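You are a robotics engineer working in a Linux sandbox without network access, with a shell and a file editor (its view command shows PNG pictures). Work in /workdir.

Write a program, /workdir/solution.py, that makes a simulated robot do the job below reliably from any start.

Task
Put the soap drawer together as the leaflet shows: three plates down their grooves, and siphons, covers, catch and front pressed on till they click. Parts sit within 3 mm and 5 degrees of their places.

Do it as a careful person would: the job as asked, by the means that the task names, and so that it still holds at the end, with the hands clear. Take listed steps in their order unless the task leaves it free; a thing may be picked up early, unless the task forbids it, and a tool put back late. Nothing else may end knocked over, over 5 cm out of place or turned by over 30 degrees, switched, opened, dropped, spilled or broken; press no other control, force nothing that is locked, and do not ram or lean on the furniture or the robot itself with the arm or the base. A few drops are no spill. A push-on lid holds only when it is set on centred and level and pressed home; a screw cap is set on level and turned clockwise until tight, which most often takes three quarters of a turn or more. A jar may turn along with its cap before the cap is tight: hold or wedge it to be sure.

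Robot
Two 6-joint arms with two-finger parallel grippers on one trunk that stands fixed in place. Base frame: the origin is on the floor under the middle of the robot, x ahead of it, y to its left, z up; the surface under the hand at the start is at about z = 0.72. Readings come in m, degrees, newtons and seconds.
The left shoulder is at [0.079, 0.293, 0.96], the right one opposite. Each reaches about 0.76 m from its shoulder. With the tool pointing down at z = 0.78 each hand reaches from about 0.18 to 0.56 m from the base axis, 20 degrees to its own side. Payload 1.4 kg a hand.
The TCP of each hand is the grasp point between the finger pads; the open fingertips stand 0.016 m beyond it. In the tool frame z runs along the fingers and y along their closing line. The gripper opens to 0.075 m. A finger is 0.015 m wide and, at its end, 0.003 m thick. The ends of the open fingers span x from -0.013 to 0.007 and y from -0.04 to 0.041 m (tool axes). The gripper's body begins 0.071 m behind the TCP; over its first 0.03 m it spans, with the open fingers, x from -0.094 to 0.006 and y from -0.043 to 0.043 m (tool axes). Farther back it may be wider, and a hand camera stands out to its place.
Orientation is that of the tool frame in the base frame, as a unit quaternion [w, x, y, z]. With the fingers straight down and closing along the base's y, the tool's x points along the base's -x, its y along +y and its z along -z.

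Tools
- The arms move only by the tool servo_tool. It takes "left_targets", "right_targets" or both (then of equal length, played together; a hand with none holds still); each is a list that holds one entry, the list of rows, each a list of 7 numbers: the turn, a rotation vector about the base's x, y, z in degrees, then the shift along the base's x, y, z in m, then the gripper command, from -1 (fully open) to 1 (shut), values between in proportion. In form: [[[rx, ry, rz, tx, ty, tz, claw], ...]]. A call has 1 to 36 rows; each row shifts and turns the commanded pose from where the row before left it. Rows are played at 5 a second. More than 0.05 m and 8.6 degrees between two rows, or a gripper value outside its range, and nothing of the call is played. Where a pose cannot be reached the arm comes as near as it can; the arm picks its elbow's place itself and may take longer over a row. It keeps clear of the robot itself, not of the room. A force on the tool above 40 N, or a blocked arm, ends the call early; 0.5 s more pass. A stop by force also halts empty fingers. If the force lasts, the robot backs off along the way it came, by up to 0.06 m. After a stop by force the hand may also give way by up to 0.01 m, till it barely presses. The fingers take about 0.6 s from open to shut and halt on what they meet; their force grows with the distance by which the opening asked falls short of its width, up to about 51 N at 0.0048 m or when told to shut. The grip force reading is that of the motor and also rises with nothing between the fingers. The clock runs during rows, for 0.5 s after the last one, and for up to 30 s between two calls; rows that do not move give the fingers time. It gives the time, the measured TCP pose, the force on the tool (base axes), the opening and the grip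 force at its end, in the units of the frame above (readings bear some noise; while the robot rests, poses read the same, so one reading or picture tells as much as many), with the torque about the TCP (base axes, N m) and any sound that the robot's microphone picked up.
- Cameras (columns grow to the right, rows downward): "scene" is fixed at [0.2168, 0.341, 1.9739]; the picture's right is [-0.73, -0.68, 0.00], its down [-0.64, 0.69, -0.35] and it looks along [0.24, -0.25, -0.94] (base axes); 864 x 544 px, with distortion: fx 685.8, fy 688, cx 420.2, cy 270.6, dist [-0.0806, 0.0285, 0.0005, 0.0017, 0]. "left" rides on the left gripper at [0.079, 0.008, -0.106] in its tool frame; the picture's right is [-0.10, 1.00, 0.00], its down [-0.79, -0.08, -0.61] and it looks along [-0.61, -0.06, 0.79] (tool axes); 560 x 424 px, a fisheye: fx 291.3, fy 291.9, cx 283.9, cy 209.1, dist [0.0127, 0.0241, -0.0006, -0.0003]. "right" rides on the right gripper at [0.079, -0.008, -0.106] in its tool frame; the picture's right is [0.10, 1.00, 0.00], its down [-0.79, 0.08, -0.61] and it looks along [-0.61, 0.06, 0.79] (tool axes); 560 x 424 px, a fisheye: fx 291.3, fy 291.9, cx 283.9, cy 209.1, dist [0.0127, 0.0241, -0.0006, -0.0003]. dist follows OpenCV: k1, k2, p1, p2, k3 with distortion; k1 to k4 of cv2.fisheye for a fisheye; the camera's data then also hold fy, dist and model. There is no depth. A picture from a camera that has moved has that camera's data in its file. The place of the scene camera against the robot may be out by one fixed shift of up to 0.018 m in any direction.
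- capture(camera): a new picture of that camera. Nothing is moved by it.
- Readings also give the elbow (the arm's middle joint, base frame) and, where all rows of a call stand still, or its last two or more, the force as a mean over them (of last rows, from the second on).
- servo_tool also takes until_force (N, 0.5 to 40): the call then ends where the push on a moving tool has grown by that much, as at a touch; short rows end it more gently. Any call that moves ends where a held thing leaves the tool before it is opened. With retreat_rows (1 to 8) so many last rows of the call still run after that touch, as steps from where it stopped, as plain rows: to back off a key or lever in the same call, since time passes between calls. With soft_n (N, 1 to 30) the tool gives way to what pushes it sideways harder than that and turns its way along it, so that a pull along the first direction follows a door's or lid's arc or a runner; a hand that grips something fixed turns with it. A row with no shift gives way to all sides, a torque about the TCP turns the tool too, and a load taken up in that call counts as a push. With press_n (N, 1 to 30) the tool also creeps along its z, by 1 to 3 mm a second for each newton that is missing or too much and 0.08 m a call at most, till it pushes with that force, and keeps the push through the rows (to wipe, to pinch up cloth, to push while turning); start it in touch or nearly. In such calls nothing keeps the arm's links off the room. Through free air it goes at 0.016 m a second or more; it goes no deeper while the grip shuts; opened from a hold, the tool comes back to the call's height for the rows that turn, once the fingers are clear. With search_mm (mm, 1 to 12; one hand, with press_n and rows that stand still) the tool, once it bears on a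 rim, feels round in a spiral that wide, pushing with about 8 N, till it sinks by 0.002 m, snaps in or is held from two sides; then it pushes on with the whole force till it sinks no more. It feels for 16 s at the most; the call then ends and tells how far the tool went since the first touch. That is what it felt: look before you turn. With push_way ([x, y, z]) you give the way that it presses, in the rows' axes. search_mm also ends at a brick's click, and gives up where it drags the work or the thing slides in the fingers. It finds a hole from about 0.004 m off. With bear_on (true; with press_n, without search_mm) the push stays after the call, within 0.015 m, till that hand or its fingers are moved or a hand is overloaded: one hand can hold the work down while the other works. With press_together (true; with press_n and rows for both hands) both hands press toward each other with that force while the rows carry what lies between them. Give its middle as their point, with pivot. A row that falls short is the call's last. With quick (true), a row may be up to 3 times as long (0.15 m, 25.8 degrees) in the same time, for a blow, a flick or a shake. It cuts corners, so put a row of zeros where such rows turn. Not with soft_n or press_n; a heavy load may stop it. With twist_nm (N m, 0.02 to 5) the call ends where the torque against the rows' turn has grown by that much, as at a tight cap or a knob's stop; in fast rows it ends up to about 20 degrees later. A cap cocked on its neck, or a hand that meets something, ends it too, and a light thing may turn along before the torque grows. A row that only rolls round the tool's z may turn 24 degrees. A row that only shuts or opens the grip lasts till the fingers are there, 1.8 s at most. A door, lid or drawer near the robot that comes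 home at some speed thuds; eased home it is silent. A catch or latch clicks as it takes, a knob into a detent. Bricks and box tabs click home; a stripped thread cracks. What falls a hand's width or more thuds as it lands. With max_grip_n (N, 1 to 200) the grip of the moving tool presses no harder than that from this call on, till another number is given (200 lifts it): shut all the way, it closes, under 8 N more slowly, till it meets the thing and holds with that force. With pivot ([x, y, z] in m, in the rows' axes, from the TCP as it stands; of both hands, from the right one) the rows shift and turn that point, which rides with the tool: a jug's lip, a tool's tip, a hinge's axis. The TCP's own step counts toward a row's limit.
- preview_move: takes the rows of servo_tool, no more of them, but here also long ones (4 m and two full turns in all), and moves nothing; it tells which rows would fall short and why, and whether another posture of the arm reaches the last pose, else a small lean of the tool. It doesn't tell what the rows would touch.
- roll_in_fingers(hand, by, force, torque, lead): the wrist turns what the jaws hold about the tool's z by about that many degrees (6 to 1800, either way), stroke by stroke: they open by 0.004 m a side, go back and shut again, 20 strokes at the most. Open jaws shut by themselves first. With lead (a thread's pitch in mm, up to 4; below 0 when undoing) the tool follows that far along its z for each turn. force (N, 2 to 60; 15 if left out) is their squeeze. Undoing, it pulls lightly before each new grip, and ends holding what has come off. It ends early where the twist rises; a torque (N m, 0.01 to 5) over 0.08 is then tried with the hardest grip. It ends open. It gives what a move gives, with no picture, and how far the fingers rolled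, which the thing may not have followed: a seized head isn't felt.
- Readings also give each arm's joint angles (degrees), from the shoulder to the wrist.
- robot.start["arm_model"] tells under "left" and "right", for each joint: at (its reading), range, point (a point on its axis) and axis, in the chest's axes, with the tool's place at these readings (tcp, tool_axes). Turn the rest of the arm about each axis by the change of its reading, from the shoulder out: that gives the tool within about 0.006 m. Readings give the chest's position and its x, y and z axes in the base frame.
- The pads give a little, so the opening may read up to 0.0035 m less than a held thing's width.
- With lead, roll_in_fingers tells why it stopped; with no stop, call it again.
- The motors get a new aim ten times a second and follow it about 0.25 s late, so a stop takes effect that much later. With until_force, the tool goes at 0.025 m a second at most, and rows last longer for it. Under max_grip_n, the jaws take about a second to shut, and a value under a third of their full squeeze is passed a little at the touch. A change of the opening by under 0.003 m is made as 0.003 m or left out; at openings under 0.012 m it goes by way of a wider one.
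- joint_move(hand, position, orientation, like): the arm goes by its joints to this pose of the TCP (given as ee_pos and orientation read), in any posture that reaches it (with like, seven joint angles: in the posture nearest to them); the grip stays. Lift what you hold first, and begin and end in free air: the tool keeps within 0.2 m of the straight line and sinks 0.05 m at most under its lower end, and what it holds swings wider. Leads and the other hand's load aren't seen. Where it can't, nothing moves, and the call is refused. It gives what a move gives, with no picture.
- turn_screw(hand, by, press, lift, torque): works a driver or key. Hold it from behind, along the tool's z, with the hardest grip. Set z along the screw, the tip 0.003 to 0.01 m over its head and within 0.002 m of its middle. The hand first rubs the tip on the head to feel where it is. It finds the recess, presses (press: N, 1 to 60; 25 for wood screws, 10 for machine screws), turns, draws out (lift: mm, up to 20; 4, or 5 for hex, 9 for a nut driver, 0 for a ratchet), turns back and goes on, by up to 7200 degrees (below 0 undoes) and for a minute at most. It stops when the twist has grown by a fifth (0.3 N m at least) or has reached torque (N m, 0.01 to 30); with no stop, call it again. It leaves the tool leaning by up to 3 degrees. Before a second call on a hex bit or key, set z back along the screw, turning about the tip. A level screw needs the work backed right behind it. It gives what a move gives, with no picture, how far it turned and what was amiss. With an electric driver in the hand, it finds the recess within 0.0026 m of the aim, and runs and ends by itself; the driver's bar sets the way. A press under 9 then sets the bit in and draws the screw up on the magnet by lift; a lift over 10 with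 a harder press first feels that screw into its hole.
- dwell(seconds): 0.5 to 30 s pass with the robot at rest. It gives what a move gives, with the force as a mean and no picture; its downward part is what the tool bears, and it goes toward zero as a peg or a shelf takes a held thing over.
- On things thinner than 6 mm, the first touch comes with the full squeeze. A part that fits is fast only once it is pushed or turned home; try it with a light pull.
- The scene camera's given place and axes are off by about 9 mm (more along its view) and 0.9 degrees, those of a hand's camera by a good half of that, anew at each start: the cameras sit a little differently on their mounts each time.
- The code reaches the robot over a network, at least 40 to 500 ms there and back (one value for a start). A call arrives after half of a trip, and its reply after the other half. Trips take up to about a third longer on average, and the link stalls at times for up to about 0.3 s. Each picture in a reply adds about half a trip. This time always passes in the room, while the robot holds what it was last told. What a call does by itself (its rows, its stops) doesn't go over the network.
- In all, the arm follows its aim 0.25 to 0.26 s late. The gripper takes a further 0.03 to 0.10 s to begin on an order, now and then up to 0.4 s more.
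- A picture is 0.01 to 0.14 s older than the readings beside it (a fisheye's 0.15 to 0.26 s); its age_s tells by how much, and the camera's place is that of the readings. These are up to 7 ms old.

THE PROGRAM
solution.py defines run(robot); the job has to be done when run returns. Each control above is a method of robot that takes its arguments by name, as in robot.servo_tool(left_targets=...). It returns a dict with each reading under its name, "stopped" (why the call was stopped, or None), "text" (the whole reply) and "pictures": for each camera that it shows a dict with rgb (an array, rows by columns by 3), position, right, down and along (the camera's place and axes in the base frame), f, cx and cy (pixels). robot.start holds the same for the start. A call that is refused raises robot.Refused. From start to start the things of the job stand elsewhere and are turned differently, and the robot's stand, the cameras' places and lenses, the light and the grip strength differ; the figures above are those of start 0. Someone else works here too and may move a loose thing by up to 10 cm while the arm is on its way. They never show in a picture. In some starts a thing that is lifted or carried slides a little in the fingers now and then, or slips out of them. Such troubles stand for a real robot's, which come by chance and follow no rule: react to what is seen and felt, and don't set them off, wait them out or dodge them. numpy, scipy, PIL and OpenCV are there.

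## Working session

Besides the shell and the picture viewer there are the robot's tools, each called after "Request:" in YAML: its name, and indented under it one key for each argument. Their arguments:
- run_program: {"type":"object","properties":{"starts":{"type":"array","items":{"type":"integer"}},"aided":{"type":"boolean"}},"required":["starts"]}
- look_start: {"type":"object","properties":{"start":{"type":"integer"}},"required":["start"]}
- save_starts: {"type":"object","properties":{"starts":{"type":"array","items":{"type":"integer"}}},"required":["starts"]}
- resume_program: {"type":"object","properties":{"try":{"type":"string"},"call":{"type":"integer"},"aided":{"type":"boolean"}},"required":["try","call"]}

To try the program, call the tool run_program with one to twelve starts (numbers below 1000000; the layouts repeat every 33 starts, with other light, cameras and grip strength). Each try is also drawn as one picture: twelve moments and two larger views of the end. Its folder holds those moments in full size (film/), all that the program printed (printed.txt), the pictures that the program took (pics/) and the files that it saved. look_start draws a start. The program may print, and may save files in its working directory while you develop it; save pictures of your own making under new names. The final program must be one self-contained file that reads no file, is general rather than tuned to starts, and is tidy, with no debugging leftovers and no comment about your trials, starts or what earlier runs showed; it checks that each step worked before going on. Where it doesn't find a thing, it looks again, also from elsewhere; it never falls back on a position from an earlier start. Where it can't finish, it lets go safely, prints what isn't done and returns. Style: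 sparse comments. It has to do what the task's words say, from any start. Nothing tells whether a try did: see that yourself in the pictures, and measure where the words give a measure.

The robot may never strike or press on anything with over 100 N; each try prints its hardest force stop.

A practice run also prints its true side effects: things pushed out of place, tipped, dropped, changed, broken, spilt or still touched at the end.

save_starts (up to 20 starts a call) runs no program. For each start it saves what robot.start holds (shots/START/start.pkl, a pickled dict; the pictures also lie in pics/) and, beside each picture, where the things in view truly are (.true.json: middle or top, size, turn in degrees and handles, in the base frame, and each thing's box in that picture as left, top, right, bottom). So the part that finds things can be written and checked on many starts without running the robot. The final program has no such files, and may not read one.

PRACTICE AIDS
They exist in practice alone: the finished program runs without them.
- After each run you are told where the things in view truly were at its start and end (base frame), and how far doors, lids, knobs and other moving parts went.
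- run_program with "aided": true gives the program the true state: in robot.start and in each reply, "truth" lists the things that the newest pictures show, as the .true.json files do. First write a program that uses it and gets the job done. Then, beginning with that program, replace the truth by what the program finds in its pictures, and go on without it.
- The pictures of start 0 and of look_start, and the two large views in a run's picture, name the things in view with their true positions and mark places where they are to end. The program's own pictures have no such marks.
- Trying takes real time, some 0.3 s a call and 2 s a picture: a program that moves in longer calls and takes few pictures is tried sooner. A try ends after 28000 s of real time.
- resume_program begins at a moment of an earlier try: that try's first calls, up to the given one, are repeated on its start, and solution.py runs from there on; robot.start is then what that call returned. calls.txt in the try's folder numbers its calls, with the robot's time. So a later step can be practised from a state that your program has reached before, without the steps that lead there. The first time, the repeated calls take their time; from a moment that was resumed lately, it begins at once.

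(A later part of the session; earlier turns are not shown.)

```bash
cd /workdir && cat src/j_plan.py
```

```text
BACK = pose(p=(0, 0, -0.035))
HALF_BACK = pose(p=(0, 0, -0.014))
Step = namedtuple('Step', 'arm grasp place')


def clearance(points, room, obstacles, floor=TABLE):
    """For each set of points, the least distance to the obstacles beyond the room that each point needs."""
    flat = points.reshape(-1, 3)
    least = np.minimum(flat[:, 2] - floor, 0.09)
    for body in obstacles:
        corners = apply(body.T, body.shape.corners)
        near = np.flatnonzero(flat[:, 2] < corners[:, 2].max() + least)
        for k in (1, 0):
            near = near[(flat[near, k] > corners[:, k].min() - least[near]) & (flat[near, k] < corners[:, k].max() + least[near])]
        if len(near):
            least[near] = np.minimum(least[near], body.distance(flat[near]))
    return (least.reshape(points.shape[:-1]) - room).min(-1)


def cheapest(cost, most):
    return np.argsort(cost)[:min(most, np.isfinite(cost).sum())]


def strain(room):
    return np.where(room > 1, 8 / (np.maximum(room, 1) + 1), np.inf)


def tightness(clear):
    return np.where(clear > 0, 0.002 / (np.maximum(clear, 0) + 0.0012), np.inf)


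class Planner:
    """Chooses grasps, hand-overs, viewpoints and ways through free air."""

    def __init__(self, bench):
        self.bench = bench
        self.random = np.random.default_rng(0)

    def obstacles(self, without=None):
        bench = self.bench
        standing = [thing for thing in bench.things() if not {without, *bench.arms} & set(thing.chain())]
        return standing + [Body('stand', shape, None, np.eye(4)) for shape in STAND] + [bench.slab, *bench.surroundings, *bench.fixtures] * (bench.board.local is not None)

    def load(self, arm):
        return [thing for thing in self.bench.things() if arm in thing.chain()]

    def rival(self, arm):
        return arm.other.bodies() + self.load(arm.other) + [Body('berth', BERTH, None, arm.other.T)]

    def free(self, arm, tools, obstacles, loaded=True, floor=TABLE):
        """The clearance of the hand, its load and the forearm at each of these poses."""
        points, room = arm.points(arm.width)
        for thing in self.load(arm) * loaded:
            some = thing.shape.points[::len(thing.shape.points) // 120 + 1]
            points, room = np.vstack([points, apply(inv(arm.T) @ thing.T, some)]), np.r_[room, np.full(len(some), 0.002)]
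        return np.minimum(clearance(apply(tools, points), room, obstacles, floor), clearance(arm.forearm(tools), 0.045, obstacles))

    def way(self, arm, goal):
        """Waypoints to a pose that keep clear of everything, or None."""
        start, obstacles = arm.T, self.obstacles() + self.rival(arm)
        options = [[]]
        for rise in (0.04, 0.09, 0.15):
            first, last = (shifted(T, EZ * rise - EX * rise * (T[0, 3] > 0.45) / 2) for T in (start, goal))
            options += [[first], [last], [first, last]]
        middle = (arm.solve(start)[0] + arm.solve(goal)[0]) / 2
        for spread in np.linspace(5, 30, 40):
            via = arm.kin.forward(middle + self.random.normal(0, spread, 6))
            options += [[via], [shifted(start, EZ * 0.04), via, shifted(goal, EZ * 0.04)]]
        ends = self.free(arm, np.array([start, goal]), obstacles)
        best, best_margin = None, -0.012
        for option in options:
            stops = np.array([start, *option, goal])
            q, room, _ = arm.solve(stops)
            if room[1:-1].min(initial=1) <= 0:
                continue
            tools = arm.kin.forward(np.vstack([np.linspace(a, b, int(np.abs(b - a).max() / 2) + 4) for a, b in zip(q, q[1:])]))
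            tools = goal @ inv(tools[-1]) @ tools
            distance, angle = gap(tools[1:], tools[:-1])
            gone = np.r_[0, np.cumsum(distance + angle / 1000)]
            wanted = np.minimum(0.02, np.minimum(ends[0] + 0.25 * gone, ends[1] + 0.25 * (gone[-1] - gone)) - 0.002)
            clear = self.free(arm, tools, obstacles)
            margin = (clear - wanted).min()
            if margin > best_margin and clear.min() > min(0.004, ends.min() - 0.002):
                best, best_margin = stops[1:], margin
                if margin > 0:
                    break
        return best

    def vantages(self, arm, points, distance, across=None, lowest=0, avoid=()):
        """Poses from which the hand's camera sees these points, if it can at right angles to another line of sight."""
        uniform, count, target = self.random.uniform, 20000, points.mean(0)
        R = rot(EZ, uniform(-180, 180, count)) @ rot(EY, uniform(0, 80, count)) @ rot(EZ, uniform(-180, 180, count)) @ DOWN
        sights = unit(np.c_[uniform(-0.65, 0.65, count), uniform(-0.5, -0.2, count), np.ones(count)])
        ways, ranges = np.einsum('nij,nj->ni', R @ arm.camera[:3, :3], sights), distance * uniform(1, 2, count)
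        tools = pose(R, target - ways * ranges[:, None] - R @ arm.camera[:3, 3])
        q, room, _ = arm.solve(tools)
        cost = (2 * ranges / distance + strain(room - 3) + np.abs(q - arm.solve(arm.T)[0]).max(1) / 120
                + 3 * np.abs(ways[:, 2] + 0.72) + np.abs(sights[:, 0]) + np.where((tools[:, :3, 3] < [0.2, -1, lowest]).any(1), np.inf, 0))
        if across is not None:
            cost += 3 * (unit(ways[:, :2]) @ unit(across[:2])) ** 2
        index = []
        for some in np.array_split(cheapest(cost, count), 20):
            if len(some) and len(index) < 80:
                index += list(some[(self.free(arm, tools[some], self.obstacles()) > 0.02)
                                   & (self.free(arm, tools[some], [*self.rival(arm), *avoid]) > 0.012)])[:80]
        blocking = self.obstacles() + arm.other.bodies() + [body for body in avoid if body.shape is not BERTH]
        for k in index:
            eye = apply(tools[k], arm.camera[:3, 3])
            bodies = [body for body in blocking if body.distance(points).max() > 0.002] + arm.hand(Frame(tools[k]), arm.width)
            cost[k] += 8 * np.any([body.hit(eye, points - eye) < 0.98 for body in bodies], 0).mean()
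        return tools[index][cheapest(cost[index], 4)]

    def rate(self, arm, part, place, grasps, rise, spare=TAKING, slack=0.0):
        """For each grasp of a part at a place, its cost and the best of the part's equal poses there."""
        places = place @ part.kind.spins
        tools = places[:, None] @ grasps.pose
        cost = strain(np.min([arm.solve(T)[1] for T in (tools, shifted(tools, EZ * rise), tools @ BACK)], 0) + 2000 * slack * (part.parent is arm))
        obstacles, opening = self.obstacles(part), opening_for(grasps.width, spare)
        for move, width in ((np.eye(4), opening), (np.eye(4), grasps.width), (HALF_BACK, opening), (BACK, opening)):
            spin, index = np.nonzero(np.isfinite(cost))
            if len(index):
                points, room = arm.points(width[index])
                cost[spin, index] += tightness(clearance(apply(tools[spin, index] @ move, points), room - slack, obstacles)) / 2
        middle, index = apply(place, part.shape.middle), np.isfinite(cost)
        sights = apply(tools[index], arm.camera[:3, 3]) - middle
        cost[index] += np.any([body.hit(middle, sights) < 1 for body in obstacles], 0) + np.maximum(0, 1 - 2 * unit(sights)[:, 2])
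        shown = np.abs(unit(sights) @ place[:3, :3]) @ unit(1 / (part.shape.high - part.shape.low))
        cost[index] += 8 * np.maximum(0, 0.6 - shown)
        return cost, tools, places

    def picks(self, arm, part):
        grasps = part.kind.grasps
        (wide, _, places), (narrow, _, _) = (self.rate(arm, part, part.T, grasps, 0.03, spare, slack)
                                             for spare, slack in ((TAKING, 0), (LEAVING, 0.0015)))
        cost = np.minimum(wide, narrow + 4)
        return cost.min(0) + grasps.cost, places[cost.argmin(0)]

    def opening(self, arm, part, grasp):
        """How far the fingers can open round a part."""
        openings = opening_for(grasp.width, np.linspace(TAKING, LEAVING, 5))
        points, room = arm.points(openings)
        clear = clearance(apply(part.T @ grasp.pose, points), room, self.obstacles(part))
        return openings[np.minimum(clear, 0.001).argmax()]

    def lean(self, arm, tools):
        """The sine of the angle by which the wrist stands beside the fingertips."""
        return np.linalg.norm(unit(arm.solve(tools)[2][..., 2, :] - tools[..., :3, 3])[..., :2], axis=-1)

    def insertions(self, arm, part, grasps, slack=0.0, pressing=False):
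        """For each grasp, the cost of seating a part with it, or of setting it on for another grasp to press."""
        costs, spots = [], []
        for height in {0, 0 if pressing else part.kind.engaged}:
            place = shifted(self.bench.drawer.T @ part.seat, EZ * height)
            cost, tools, places = self.rate(arm, part, place, grasps, 0 if pressing else part.kind.travel + 0.02 - height, LEAVING, slack)
            costs.append(cost + (12 if pressing else 4) * self.lean(arm, tools) ** 2 + (height > 0))
            spots.append(places)
        cost = np.vstack(costs)
        return cost.min(0) + 3 * grasps.cost, np.vstack(spots)[cost.argmin(0)]

    def workplaces(self):
        """Places for the drawer on the table before the board, where both hands reach it upright, the best first."""
        bench, uniform = self.bench, self.random.uniform
        edge = apply(bench.board.T, SLAB.corners)[:, 0].min()
        x, y, yaw = edge - uniform(0.09, 0.135, 400), uniform(-0.1, 0.15, 400), uniform(70, 110, 400)
        places = pose(rot(EZ, yaw), np.c_[x, y, np.full(400, TABLE)])
        outline = np.vstack([DRAWER.points[::12], apply(bench.parts[-1].seat, FRONT.points[::12])])
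        clear = clearance(apply(places, outline), 0.01, self.obstacles(bench.drawer), floor=0)
        cost = 10 * (np.abs(x - 0.32) + np.abs(y)) + np.abs(yaw - 90) / 100 + 2 * tightness(clear)
        return places[np.argsort(cost)[:min(5, np.isfinite(cost).sum())]]

    def parking(self, part):
        """A place on the board where a held part can be put down as it is gripped."""
        arm, count = part.parent, 1500
        R = rot(EZ, self.random.uniform(0, 360, count)) @ self.random.choice(part.kind.rests, count)
        xy = apply(self.bench.board.T, self.random.uniform([-0.1, -0.25, 0], [0, 0.25, 0], (count, 3))) - R @ part.shape.middle
        places = pose(R, np.c_[xy[:, :2], BOARD_TOP - (R[:, 2] @ part.shape.corners.T).min(1)])
        tools = shifted(places, EZ * 0.008) @ inv(part.local)
        cost = strain(arm.solve(shifted(tools, EZ * 0.03))[1]) + tightness(self.free(arm, tools, self.obstacles()))
        return places[cost.argmin()] if np.isfinite(cost.min()) else part.came_from

    def removal(self, thing, places):
        """The steps that pick a thing up and put it down at the first of these places that allows it."""
        picks = {arm: self.picks(arm, thing)[0] for arm in self.bench.arms}
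        for place in places:
            costs = {arm: cost + self.rate(arm, thing, place, thing.kind.grasps, 0.04)[0][0] for arm, cost in picks.items()}
            arm = min(costs, key=lambda arm: costs[arm].min())
            if np.isfinite(costs[arm].min()):
                return [Step(arm, thing.kind.grasp(costs[arm].argmin()), T) for T in (thing.T, place)]
        raise Trouble(f'no way was found to move the {thing.name}')

    def apart(self, giver, given, taken):
        """The clearance between the hands for one grasp of the giver and many of the taker."""
        taker, clear = giver.other, []
        for given_move, given_width, taken_move, taken_width in (
                (np.eye(4), given.width, np.eye(4), opening_for(taken.width)), (np.eye(4), given.width, np.eye(4), taken.width),
                (np.eye(4), given.width, HALF_BACK, opening_for(taken.width)),
                (np.eye(4), opening_for(given.width), np.eye(4), taken.width), (HALF_BACK, opening_for(given.width), np.eye(4), taken.width)):
            points, room = taker.points(taken_width)
            hand = giver.hand(Frame(given.pose @ given_move), given_width) + [Body('berth', BERTH, None, given.pose @ given_move)]
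            clear.append(clearance(apply(taken.pose @ taken_move, points), 1.5 * room, hand, -1))
        return np.min(clear, 0)

    def meeting(self, giver, part, given, taken):
        """Where both hands can hold the part by these grasps, with the cost of that place."""
        count, taker = 6000, giver.other
        R = Rotation.random(count, self.random).as_matrix()
        middles = self.random.uniform([0.36, -0.15, 0.78], [0.54, 0.15, 0.92], (count, 3))
        places = pose(R, middles - R @ part.shape.middle)
        cost = 8 * (middles[:, 2] - 0.78) + 10 * np.maximum(0, 0.46 - middles[:, 0])
        for arm, grasp in ((giver, given), (taker, taken)):
            for move in (np.eye(4), BACK @ BACK):
                index = np.flatnonzero(np.isfinite(cost))
                cost[index] += strain(arm.solve(places[index] @ grasp.pose @ move)[1] - 4) / 2
        index = cheapest(cost, 200)
        for arm, grasp in ((giver, given), (taker, taken)):
            if len(index):
                index = index[self.free(arm, places[index] @ grasp.pose, self.obstacles(part), loaded=False) > 0.025]
        for k in index:
            load = apply(places[k], part.shape.points[::5])
            limbs = taker.limbs(places[k] @ taken.pose)
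            if min(clearance(load, 0.025, self.obstacles(part)), self.free(giver, places[k] @ given.pose, limbs, loaded=False) - 0.03) > 0:
                return cost[k], places[k]
        return np.inf, None

    def onward(self, part, giver, given, ends, relays=0):
        """The cheapest hand-overs from one grasp to the part's seat, as their cost and their steps."""
        taker, grasps = giver.other, part.kind.grasps
        cost = (grasps.cost + self.random.uniform(0, 1, len(grasps.cost)) if relays else ends[taker][0]).copy()
        cost[grasps.pose[:, :3, 2] @ given.pose[:3, 2] > 0.5] = np.inf
        index = cheapest(cost, 300)
        best = np.inf, []
        if len(index):
            cost[index] += 2 * tightness(self.apart(giver, given, part.kind.grasp(index)))
            found = 0
            for k in sorted(index[np.isfinite(cost[index])], key=lambda k: cost[k])[:20]:
                taken = part.kind.grasp(k)
                extra, place = self.meeting(giver, part, given, taken)
                if place is not None:
                    rest, steps = self.onward(part, taker, taken, ends) if relays else (0, [Step(taker, taken, ends[taker][1][k])])
                    best = min(best, (4 + cost[k] + extra + rest, [Step(taker, taken, place)] + steps), key=lambda b: b[0])
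                    found += np.isfinite(rest)
                    if found > 2:
                        break
        return best

    def plan(self, part):
        """Steps that bring a part to its seat: its pick if it lies, any hand-overs, and last the insertion."""
        ends = {arm: self.insertions(arm, part, part.kind.grasps) for arm in self.bench.arms}
        plans, starts = [], []
        if part.parent:
            arm, grasp = part.parent, Grasp(inv(part.local), part.parent.width, part.grip_cost)
            cost, places = self.insertions(arm, part, Grasp(*(np.array([field]) for field in grasp)), slack=0.002)
            plans.append((cost[0] - 3, [Step(arm, grasp, places[0])]))
            starts.append((0, arm, grasp, []))
        else:
            for arm in self.bench.arms:
                cost, places = self.picks(arm, part)
                k = (cost + ends[arm][0]).argmin()
                plans.append((cost[k] + ends[arm][0][k], [Step(arm, part.kind.grasp(k), P[k]) for P in (places, ends[arm][1])]))
                for _ in range(14):
                    k = cost.argmin()
                    if np.isfinite(cost[k]):
                        grasp = part.kind.grasp(k)
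                        starts.append((cost[k], arm, grasp, [Step(arm, grasp, places[k])]))
                        distance, angle = gap(part.kind.grasps.pose, grasp.pose)
                        cost[(distance < 0.008) & (angle < 20)] = np.inf
        least = min(cost.min() for cost, _ in ends.values())
        for relays in (0, 1):
            for cost, arm, grasp, steps in sorted(starts, key=lambda s: s[0])[:28 - 22 * relays]:
                if cost + least + 6 * (relays + 1) < min(plan[0] for plan in plans):
                    rest, more = self.onward(part, arm, grasp, ends, relays)
                    plans.append((cost + rest, steps + more))
        cost, steps = min(plans, key=lambda plan: plan[0])
        return steps if np.isfinite(cost) else None
```

```bash
cd /workdir && cat src/g_arm.py src/f_fit.py
```

```text
def finger(side):
    sections = [box(back, 6.8, side * inner, side * outer, z, z) for z, back, inner, outer in (
        (16, -4, 0, 3), (-2, -23, 0, 6), (-16, -40, 1, 10), (-30, -58, 2, 16), (-44, -92, 3, 22), (-62, -94, 3, 25))]
    return Shape([np.vstack(pair) for pair in zip(sections, sections[1:])], 3)


def thinned(points):
    """Fewer points, the sparser the farther they are from the fingertips."""
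    kept = []
    for p in points[np.argsort(-points[:, 2], kind='stable')]:
        if not kept or np.linalg.norm(np.array(kept) - p, axis=1).min() > min(0.002 + 0.2 * (0.016 - p[2]), 0.018):
            kept.append(p)
    return np.array(kept)


FINGERS = finger(1), finger(-1)
PALM = Shape([box(-94, 7, -45, 45, -88, -58), cylinder(31, -230, -85, -44, sides=8), box(-98, -70, -18, 18, -115, -85),
              np.vstack([box(-15, -15, -8, 8, -125, -110), box(85, 85, -8, 8, -135, -120)])], 6)
CAMERA = Shape([box(-15, 15, -15, 15, -30, -2)], 15)
BERTH = Shape([box(-120, 33, -71, 71, -115, -45), cylinder(65, -260, -85, -44, sides=8), box(-15, 110, -35, 35, -160, -90)], 100)
STAND = [Shape([piece], 100) for piece in (box(-200, 182, -420, 420, 700, 872), *(cylinder(85, 800, 975, 60, y, 8) for y in (-300, 300)))]
LIMB = Shape([cylinder(42, -30, 290, sides=8)], 100)
FINGER_POINTS = thinned(np.vstack([FINGERS[0].corners, FINGERS[0].points]))
PALM_POINTS = thinned(np.vstack([PALM.corners, PALM.points]))
DOWN = np.diag([-1.0, 1, -1])
TIP, PADS = EZ * 0.016, EZ * 0.008
WIDE = 0.075
STIFFNESS = np.array([250, 240, 200, 16, 16, 20])


class Trouble(Exception):
    """A step didn't work; the job looks again and goes on from what it finds."""


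class Arm(Frame):
    """One arm, as its tool's true frame: a Kalman filter learns from pictures how that differs from the readings."""

    # Joint offsets (degrees), the twist of the base, sag of the three hinges (degrees a metre), a passing twist of the tool.
    SPREAD = np.r_[1.5, 2, 2.5, 4, 3, 4, 0.008, 0.008, 0.015, 0.025, 0.025, 0.012, [2.5] * 3, [0.007] * 3, [0.0018] * 3]

    def __init__(self, link, name):
        super().__init__()
        self.link, self.name = link, name
        self.side = 1 if name == 'left' else -1
        self.kin = Kinematics(link.state['arm_model'][name], np.array(link.state['chest position']))
        self.camera = inv(self.read) @ View(link.state['pictures'][name]).T
        self.home = pose(rot(EZ, 50 * self.side) @ DOWN, (0.22, 0.54 * self.side, 0.94))
        self.gain = np.ones(3)
        self.error, self.error_cov = np.zeros(21), np.diag(self.SPREAD ** 2)
        self.seen_at = self.kin.solve(self.read)[0]
        self.order, self.opening = self.read, WIDE
        self.touched, self.grip = False, None
        self.local = self.read

    @property
    def read(self):
        w, x, y, z = self.link.state[self.name + '_orientation']
        return pose(Rotation.from_quat([x, y, z, w]).as_matrix(), self.link.state[self.name + '_ee_pos'])

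    @property
    def width(self):
        return self.link.state[self.name + '_grip_width']

    @property
    def force(self):
        return np.array(self.link.state[self.name + '_contact_force'])

    @property
    def other(self):
        return next(arm for arm in self.link.arms if arm is not self)

    def _fade(self, q):
        return np.r_[np.ones(15), np.full(6, np.exp(-np.linalg.norm(q - self.seen_at) / 60))]

    def _model(self, read, errors):
        q, _, bends = self.kin.solve(read)
        out = np.linalg.norm((np.vstack([self.kin.point[0], bends]) - self.kin.point[0])[:, :2], axis=1)
        offsets = errors[:, :6].copy()
        offsets[:, 1:4] += errors[:, 12:15] * (out[3] - out[:3] - [0.4, 0.25, 0]) * [3, 3, 8]
        T = pose(exp_rot(errors[:, 6:9]), errors[:, 9:12]) @ self.kin.forward(q + offsets) @ inv(self.kin.forward(q)) @ read
        return pose(exp_rot(errors[:, 15:18]) @ T[:, :3, :3], T[:, :3, 3] + errors[:, 18:])

    def true(self, read):
        return self._model(read, (self.error * self._fade(self.kin.solve(read)[0]))[None])[0]

    @property
    def base(self):
        return nudged(np.eye(4), self.error[6:12])

    def aim(self, T):
        """The reading at which the tool truly is at T."""
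        read = T
        for _ in range(5):
            read = read @ inv(self.true(read)) @ T
        return read

    def solve(self, T):
        return self.kin.solve(inv(self.base) @ T, self.error[:6])

    def expect(self):
        """Sets the tool's pose and covariance as they are before a picture is matched."""
        q = self.kin.solve(self.read)[0]
        fade = self._fade(q)
        self.error = self.error * fade
        self.error_cov = self.error_cov * np.outer(fade, fade) + np.diag(self.SPREAD ** 2 * (1 - fade ** 2))
        self.error_cov[15:, 15:] += doubt(0.2, 1.2) + self.touched * doubt(1, 3)
        self.seen_at, self.touched = q, False
        tools = self._model(self.read, self.error + np.eye(22, 21) * self.SPREAD * 0.01)
        self.slope = np.array([twist_between(tools[-1], T) for T in tools[:-1]]).T / (self.SPREAD * 0.01)
        self.local, self.cov = tools[-1], self.slope @ self.error_cov @ self.slope.T

    def learn(self):
        before = self.slope @ self.error_cov @ self.slope.T
        gain = self.error_cov @ self.slope.T @ np.linalg.inv(before)
        for _ in range(3):
            self.error = self.error + gain @ twist_between(self.true(self.read), self.local)
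        self.error_cov = self.error_cov - gain @ (before - self.cov) @ gain.T

    def hand(self, frame, width):
        fingers = [Body('finger', f, None, pose(p=EY * s * width / 2), frame) for f, s in zip(FINGERS, (1, -1))]
        return fingers + [Body('palm', PALM, None, np.eye(4), frame), Body('camera', CAMERA, None, self.camera, frame)]

    def limbs(self, T):
        joints = [self.kin.point[1], *self.solve(T)[2][:2]]
        return [Body('limb', LIMB, None, pose(facing(b - a), a)) for a, b in zip(joints, joints[1:])]

    def bodies(self):
        return self.hand(self, self.width) + self.limbs(self.T)

    def points(self, width):
        """Points on the hand in the tool's frame, for one opening or several, and the room that each should be given."""
        one = FINGER_POINTS + np.multiply.outer(width, EY / 2)[..., None, :]
        rest = np.vstack([PALM_POINTS, apply(self.camera, CAMERA.points), apply(self.camera, CAMERA.corners)])
        room = 0.0012 + 0.05 * np.linalg.norm(np.vstack([FINGER_POINTS, FINGER_POINTS, rest]) - TIP, axis=1)
        return np.concatenate([one, one * [1, -1, 1], np.broadcast_to(rest, one.shape[:-2] + rest.shape)], -2), room

    def forearm(self, T):
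        bends = self.solve(T)[2]
        s = np.linspace(0, 1, 6)[:, None]
        return np.concatenate([bends[..., :1, :] * (1 - s) + bends[..., 1:2, :] * s, bends[..., 2:, :]], -2)

    def play(self, orders, **options):
        """Leads the commanded pose through these poses, one a row, and tells whether it got there."""
        orders = np.concatenate([self.order[None], orders])
        turns = np.degrees(log_rot(orders[1:, :3, :3] @ np.swapaxes(orders[:-1, :3, :3], 1, 2)))
        rows = np.c_[turns, np.diff(orders[:, :3, 3], axis=0), np.full(len(turns), 1 - 2 * self.opening / WIDE)]
        self.order = orders[-1]
        for some in np.array_split(rows, (len(rows) + 35) // 36):
            reply = self.link.call('servo_tool', **{self.name + '_targets': [some.tolist()]}, **options)
            if reply['stopped'] or 'out of reach' in reply['text']:
                self.order = self.read
                return False
        return True

    def steer(self, order, step=0.01, **options):
        distance, angle = gap(self.order, order)
        rows = int(max(distance / step, angle / 4)) + 1
        return self.play(blend(self.order, order, np.arange(1, rows + 1) / rows), **options)

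    def line(self, T, step=0.01, **options):
        return self.steer(self.aim(T), step, **options)

    def nudge(self, T, share=1.0, step=0.004):
        """Moves the command by what the tool lacks of T, which also takes up sag and friction."""
        return self.steer(nudged(self.order, share * twist_between(self.read, self.aim(T))), step)

    def push(self, order, force):
        """Winds up the soft joints so that the tool, which rests on something at this command, pushes by that much more."""
        q = self.kin.solve(order)[0]
        tools = self.kin.forward(q + 0.01 * np.eye(7, 6))
        torques = (tools[:6, :3, 3] - tools[6, :3, 3]) @ force / np.radians(0.01)
        self.touched = True
        return self.steer(self.kin.forward(q + np.degrees(torques / STIFFNESS)) @ inv(tools[6]) @ order, 0.004)

    def lower(self, depth):
        """Sinks by this much at most, till the load rests."""
        for _ in range(round(depth / 0.004)):
            height = self.read[2, 3]
            self.steer(shifted(self.order, -EZ * 0.004))
            if height - self.read[2, 3] < 0.002:
                break

    def route(self, waypoints):
        """Commanded poses, a row apart, as the joints turn evenly from waypoint to waypoint."""
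        stops = [self.kin.solve(read)[0] for read in [self.order] + [self.aim(T) for T in waypoints]]
        stops = np.clip(stops, *self.kin.range.T)
        q = np.vstack([np.linspace(a, b, 40) for a, b in zip(stops, stops[1:])])
        dense = self.kin.forward(q)
        distance, angle = gap(dense[1:], dense[:-1])
        effort = np.r_[0, np.cumsum(np.maximum(distance / 0.025, angle / 5) + 1e-6)]
        s = np.linspace(0, 1, int(effort[-1]) + 3)[1:]
        return self.kin.forward(np.stack([np.interp(s * s * (3 - 2 * s) * effort[-1], effort, column) for column in q.T], 1))

    def set_opening(self, opening):
        if opening != self.opening:
            self.opening = opening
            self.play(np.array([self.order] * 2))

    def view(self):
        view = View(self.link.picture(self.name), self.gain)
        view.local, view.parent = self.camera, self
        view.robot = self.bodies() + self.other.bodies()
        return view

    def calibrate(self):
        """Finds the camera's true place on the hand from the fingertips, seen against the bare table."""
        tips, seen = [], []
        for opening in (0.025, WIDE):
            self.set_opening(opening)
            self.link.call('dwell', seconds=0.5)
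            view = self.view()
            view.parent = None
            pair = np.array([TIP + [0.0065, s * (self.width / 2 + 0.0017), 0] for s in (-1, 1)])
            left, top = (view.project(pair).min(0) - 40).astype(int)
            right, bottom = (view.project(pair).max(0) + 40).astype(int)
            grey = view.rgb[top:bottom, left:right].mean(2)
            labels = cv2.connectedComponents(np.uint8(grey < 0.6 * np.median(grey)))[1]
            blobs = [np.argwhere(labels == k)[:, ::-1] for k in set(labels[-1]) - {0}]
            blobs = [b for b in blobs if len(b) > 30]
            if len(blobs) != 2:
                return False
            seen += sorted((left + b[b[:, 1] <= b[0, 1] + 1, 0].mean(), top + b[0, 1] - 0.3) for b in blobs)
            tips += list(pair)
        best = least_squares(lambda shift: (view.project(np.array(tips) - shift / 1000) - seen).ravel(), np.zeros(3))
        if np.abs(best.fun).max() > 1.5:
            return False
        self.camera = shifted(self.camera, best.x / 1000)
        return True


class Link:
    """The robot, and the readings that it gave last."""

    def __init__(self, robot):
        self.robot, self.state = robot, dict(robot.start)
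        self.clicks = 0
        self.arms = [Arm(self, 'left'), Arm(self, 'right')]

    def call(self, tool, **arguments):
        try:
            reply = getattr(self.robot, tool)(**arguments)
        except self.robot.Refused as refusal:
            raise Trouble(f'{tool} was refused: {refusal}') from None
        self.state.update(reply)
        self.clicks += any(line.startswith('heard') and ('snap' in line or 'click' in line) for line in reply['text'].splitlines())
        for arm in self.arms:
            arm.local = arm.true(arm.read)
        return reply

    def picture(self, camera):
        return self.call('capture', camera=camera)['pictures'][camera]
# Hue, its half range, lowest and highest saturation, lowest and highest brightness.
COLOURS = {
    'red': (1, 11, 0.5, 2, 20, 999), 'orange': (22, 9, 0.64, 2, 20, 999), 'yellow': (52, 14, 0.42, 2, 30, 999),
    'teal': (168, 15, 0.33, 2, 15, 999), 'blue': (218, 16, 0.4, 2, 15, 999), 'pink': (328, 32, 0.12, 0.6, 45, 999),
    'green': (133, 22, 0.16, 0.6, 12, 190), 'white': (0, 200, -1, 0.17, 55, 999), 'grey': (0, 200, -1, 0.2, 15, 145),
    'wood': (34, 16, 0.22, 0.8, 20, 999)}


def likeness(rgb, colour, glare=1):
    """How well colours (0 to 255) match a named one, from 0 to 1. With glare, paler and brighter ones pass too."""
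    hue, spread, s0, s1, v0, v1 = COLOURS[colour]
    s0, v1 = s0 / glare, v1 * glare ** 0.6
    hsv = cv2.cvtColor(np.ascontiguousarray(rgb, np.float32).reshape(-1, 1, 3), cv2.COLOR_RGB2HSV).reshape(rgb.shape)
    h, s, v = np.moveaxis(hsv, -1, 0)
    margins = (spread - np.abs(wrap(h - hue))) / 8, (s - s0) / 0.12, (s1 - s) / 0.12, (v - v0) / 16, (v1 - v) / 30
    return np.clip(np.min(margins, axis=0) + 0.5, 0, 1)


class Body(Frame):
    def __init__(self, name, shape, colour, local=None, parent=None):
        super().__init__(local, parent)
        self.name, self.shape, self.colour = name, shape, colour
        self.astray = False

    def frozen(self):
        return Body(self.name, self.shape, self.colour, self.T)

    def hit(self, origin, rays):
        T = self.T
        return self.shape.hit((origin - T[:3, 3]) @ T[:3, :3], rays @ T[:3, :3])

    def distance(self, points):
        """Distance of points from the body; from afar, that from its bounding box."""
        local = apply(inv(self.T), points)
        d = np.linalg.norm(np.maximum(np.maximum(self.shape.low - local, local - self.shape.high), 0), axis=1)
        near = d < 0.02
        if near.any():
            exact = self.shape.distance(local[near])
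            d[near] = np.where(d[near] > 0, np.maximum(d[near], exact), exact)
        return d

    @property
    def middle(self):
        return apply(self.T, self.shape.middle)


class Edges:
    """The edge points of a body that a view should show, and where the picture has them."""

    def __init__(self, view, body, others=(), most=600):
        self.view, self.body = view, body
        shape, R, eye = body.shape, body.T[:3, :3], view.T[:3, 3]
        points = apply(body.T, shape.points)
        facing = np.einsum('nkj,nj->nk', shape.faces @ R.T, unit(eye - points))
        contour = facing.prod(1) < 0
        sharp = (shape.faces[:, 0] * shape.faces[:, 1]).sum(1) < 0.8
        index = np.flatnonzero((contour | (sharp & (facing.min(1) > 0.15))) & view.inside(view.project(points)))
        stride = len(index) // (2 * most) + 1
        index = index[::stride]
        rays = points[index] + 2e-4 * shape.faces[index].sum(1) @ R.T - eye
        for other in [body] + [o for o in others if o is not body]:
            clear = other.hit(eye, rays) > 1 - (0 if other is body else 0.002 / np.linalg.norm(rays, axis=1))
            index, rays = index[clear], rays[clear]
        self.index, points = index, points[index]
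        self.weight = np.zeros(len(index))
        if not len(index):
            return
        self.found = pixels = view.project(points)
        tangent = (view.project(points + 1e-4 * shape.along[index] @ R.T) - pixels) * shape.step / 1e-4
        self.length = np.linalg.norm(tangent, axis=1) * stride
        self.normal = unit(tangent)[:, ::-1] * [-1, 1] * np.where(facing[index, :1] > facing[index, 1:], 1, -1)
        beyond = np.isinf(body.hit(eye, view.rays(pixels + 1.5 * self.normal)))
        self.outline = contour[index] & (beyond | (index >= shape.solid))
        height = np.where(facing[index] > 0, shape.faces[index] @ R[2], 0)
        upper = (height[:, 0] - height[:, 1]) * np.sign(facing[index, 0] - facing[index, 1])
        self.lit = np.where(np.abs(upper) > 0.7, np.sign(upper), 0) * (shape is not BOARD)
        # White shows against a pale table by its bright top faces, any other colour by its outline.
        self.plain = self.lit != 0 if body.colour == 'white' else self.outline

    def search(self, reach):
        """Looks along each normal, which points away from the face seen best, for the likeliest edge."""
        if not len(self.index):
            return self
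        pixels = self.view.project(apply(self.body.T, self.body.shape.points[self.index]))
        offsets = np.arange(-reach - 2, reach + 2.1, 0.5)
        grid = pixels[:, None] + offsets[:, None] * self.normal[:, None]
        side = (self.normal[:, ::-1] * [-1, 1])[:, None]
        rgb = sum(sample(self.view.rgb, grid + s * side) for s in (-1, 0, 1)) / 3
        like = likeness(rgb, self.body.colour)
        loose = np.maximum(like, 0.6 * likeness(rgb, self.body.colour, glare=2))
        inner, outer = np.maximum(loose[:, :-8], loose[:, 2:-6]), like[:, 8:]
        if self.body.colour == 'grey':
            blue = rgb[..., 2] / (rgb[..., 1] + 5)
            outer = outer * np.clip(1 - (blue[:, :-8] - blue[:, 8:]) / 0.1, 0, 1)
        step = rgb[:, 2:-4] - rgb[:, 4:-2]
        size = np.linalg.norm(step, axis=2)
        before, here, after = size[:, :-2], size[:, 1:-1], size[:, 2:]
        strength = here ** 2 / (here ** 2 + (6 + 0.12 * rgb[:, 4:-4].max(2)) ** 2)
        shading = np.where(step[:, 1:-1].sum(2) * self.lit[:, None] < 0, 0.1, np.where(self.lit, 0.8, 0.4)[:, None])
        merit = strength * np.where(self.outline[:, None], inner * (1 - 0.8 * outer), shading * np.minimum(inner, outer))
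        if self.body.colour == 'white':
            merit[self.plain] = (strength * shading * np.where(self.lit[:, None] > 0, inner, outer))[self.plain]
        merit *= (here >= before) & (here > after)
        best = np.arange(len(pixels)), (merit * np.exp(-0.7 * (offsets[4:-4] / reach) ** 2)).argmax(1)
        fraction = (after[best] - before[best]) / np.maximum(2 * (2 * here[best] - before[best] - after[best]), 1e-6)
        self.found = pixels + self.normal * (offsets[4:-4][best[1]] + 0.5 * np.clip(fraction, -1, 1))[:, None]
        self.weight, self.reach = merit[best], reach
        return self

    def residuals(self, frees=()):
        """Misses in pixels, and how they change with the twist of each free frame."""
        points = apply(self.body.T, self.body.shape.points[self.index])
        miss = ((self.view.project(points + 1e-5 * np.eye(4, 3)[:, None]) - self.found) * self.normal).sum(-1)
        slope, J = (miss[:3] - miss[3]).T / 1e-5, np.zeros((len(points), 6 * len(frees)))
        for k, frame in enumerate(frees):
            sign = (frame in self.body.chain()) - (frame in self.view.chain())
            if sign:
                axes = sign * (frame.parent.T[:3, :3] if frame.parent else np.eye(3))
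                J[:, 6 * k:6 * k + 6] = np.c_[np.cross(points - frame.T[:3, 3], slope) @ axes, slope @ axes]
        return miss[3], J


Match = namedtuple('Match', 'share due')


def fit(frees, views, bodies, reaches, others=(), guesses=None):
    """Moves the free frames, each within its covariance, till the bodies' edges lie on those in the pictures."""
    starts = [f.local for f in frees]
    for frame, local in (guesses or {}).items():
        frame.local = local
    prior = block_diag(*[f.cov for f in frees])
    stiffness = np.linalg.inv(prior)
    for reach in reaches:
        groups = [Edges(v, b, [*bodies, *others, *v.robot]) for v in views for b in bodies]
        groups = [e for e in groups if len(e.index)]
        for e in groups:
            J = e.residuals(frees)[1]
            e.search(min(reach, 3 + int(3 * np.sqrt((J @ prior * J).sum(1).max()))))
        for _ in range(3):
            H, g = stiffness.copy(), stiffness @ np.concatenate([twist_between(s, f.local) for s, f in zip(starts, frees)])
            for e in groups:
                miss, J = e.residuals(frees)
                w = e.weight * np.where(e.plain | (e.reach < 6), 1, 0.1) / (1 + (2 * miss / e.reach) ** 2) ** 2
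                w *= np.minimum(e.length / 8, 1) / (0.3 + 0.08 * reach) ** 2
                H += J.T @ (J * w[:, None])
                g += J.T @ (w * miss)
            for f, step in zip(frees, np.linalg.solve(H, -g).reshape(-1, 6)):
                f.local = nudged(f.local, step)
    cov = np.linalg.inv(H)
    for k, f in enumerate(frees):
        f.cov = cov[6 * k:6 * k + 6, 6 * k:6 * k + 6]
    return groups


def match(groups):
    """How many edge points should show plainly, and the share of them that do."""
    met = [((np.abs(e.residuals()[0]) < 1.2) & (e.weight > 0.1))[e.outline | (e.lit != 0)] for e in groups]
    met = np.concatenate(met + [[False]])
    return Match(met.mean(), len(met))


def best_turn(view, bodies):
    """The pose of a view, turned by up to some degrees, in which the bodies' outlines best enclose their colours."""
    grid = itertools.product(np.arange(-11, 11.1), np.arange(-11, 11.1), np.arange(-8, 8.1, 2))
    turns = exp_rot(np.radians(list(grid)))
    score = -1e-3 * np.linalg.norm(turns - np.eye(3), axis=(1, 2))
    for body in bodies:
        e = Edges(view, body, bodies + view.robot, 150)
        if len(e.index) and e.outline.any():
            pixels, normal = view.project(apply(body.T, body.shape.points[e.index[e.outline]])), e.normal[e.outline]
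            like = cv2.GaussianBlur(likeness(view.rgb, body.colour), (0, 0), 2)
            for side in (-1, 1):
                rays = view.rays(pixels + 3 * side * normal) @ view.T[:3, :3]
                score -= side * sample(like, view.lens(rays @ turns)).sum(1)
    return view.T @ pose(turns[score.argmax()])
```

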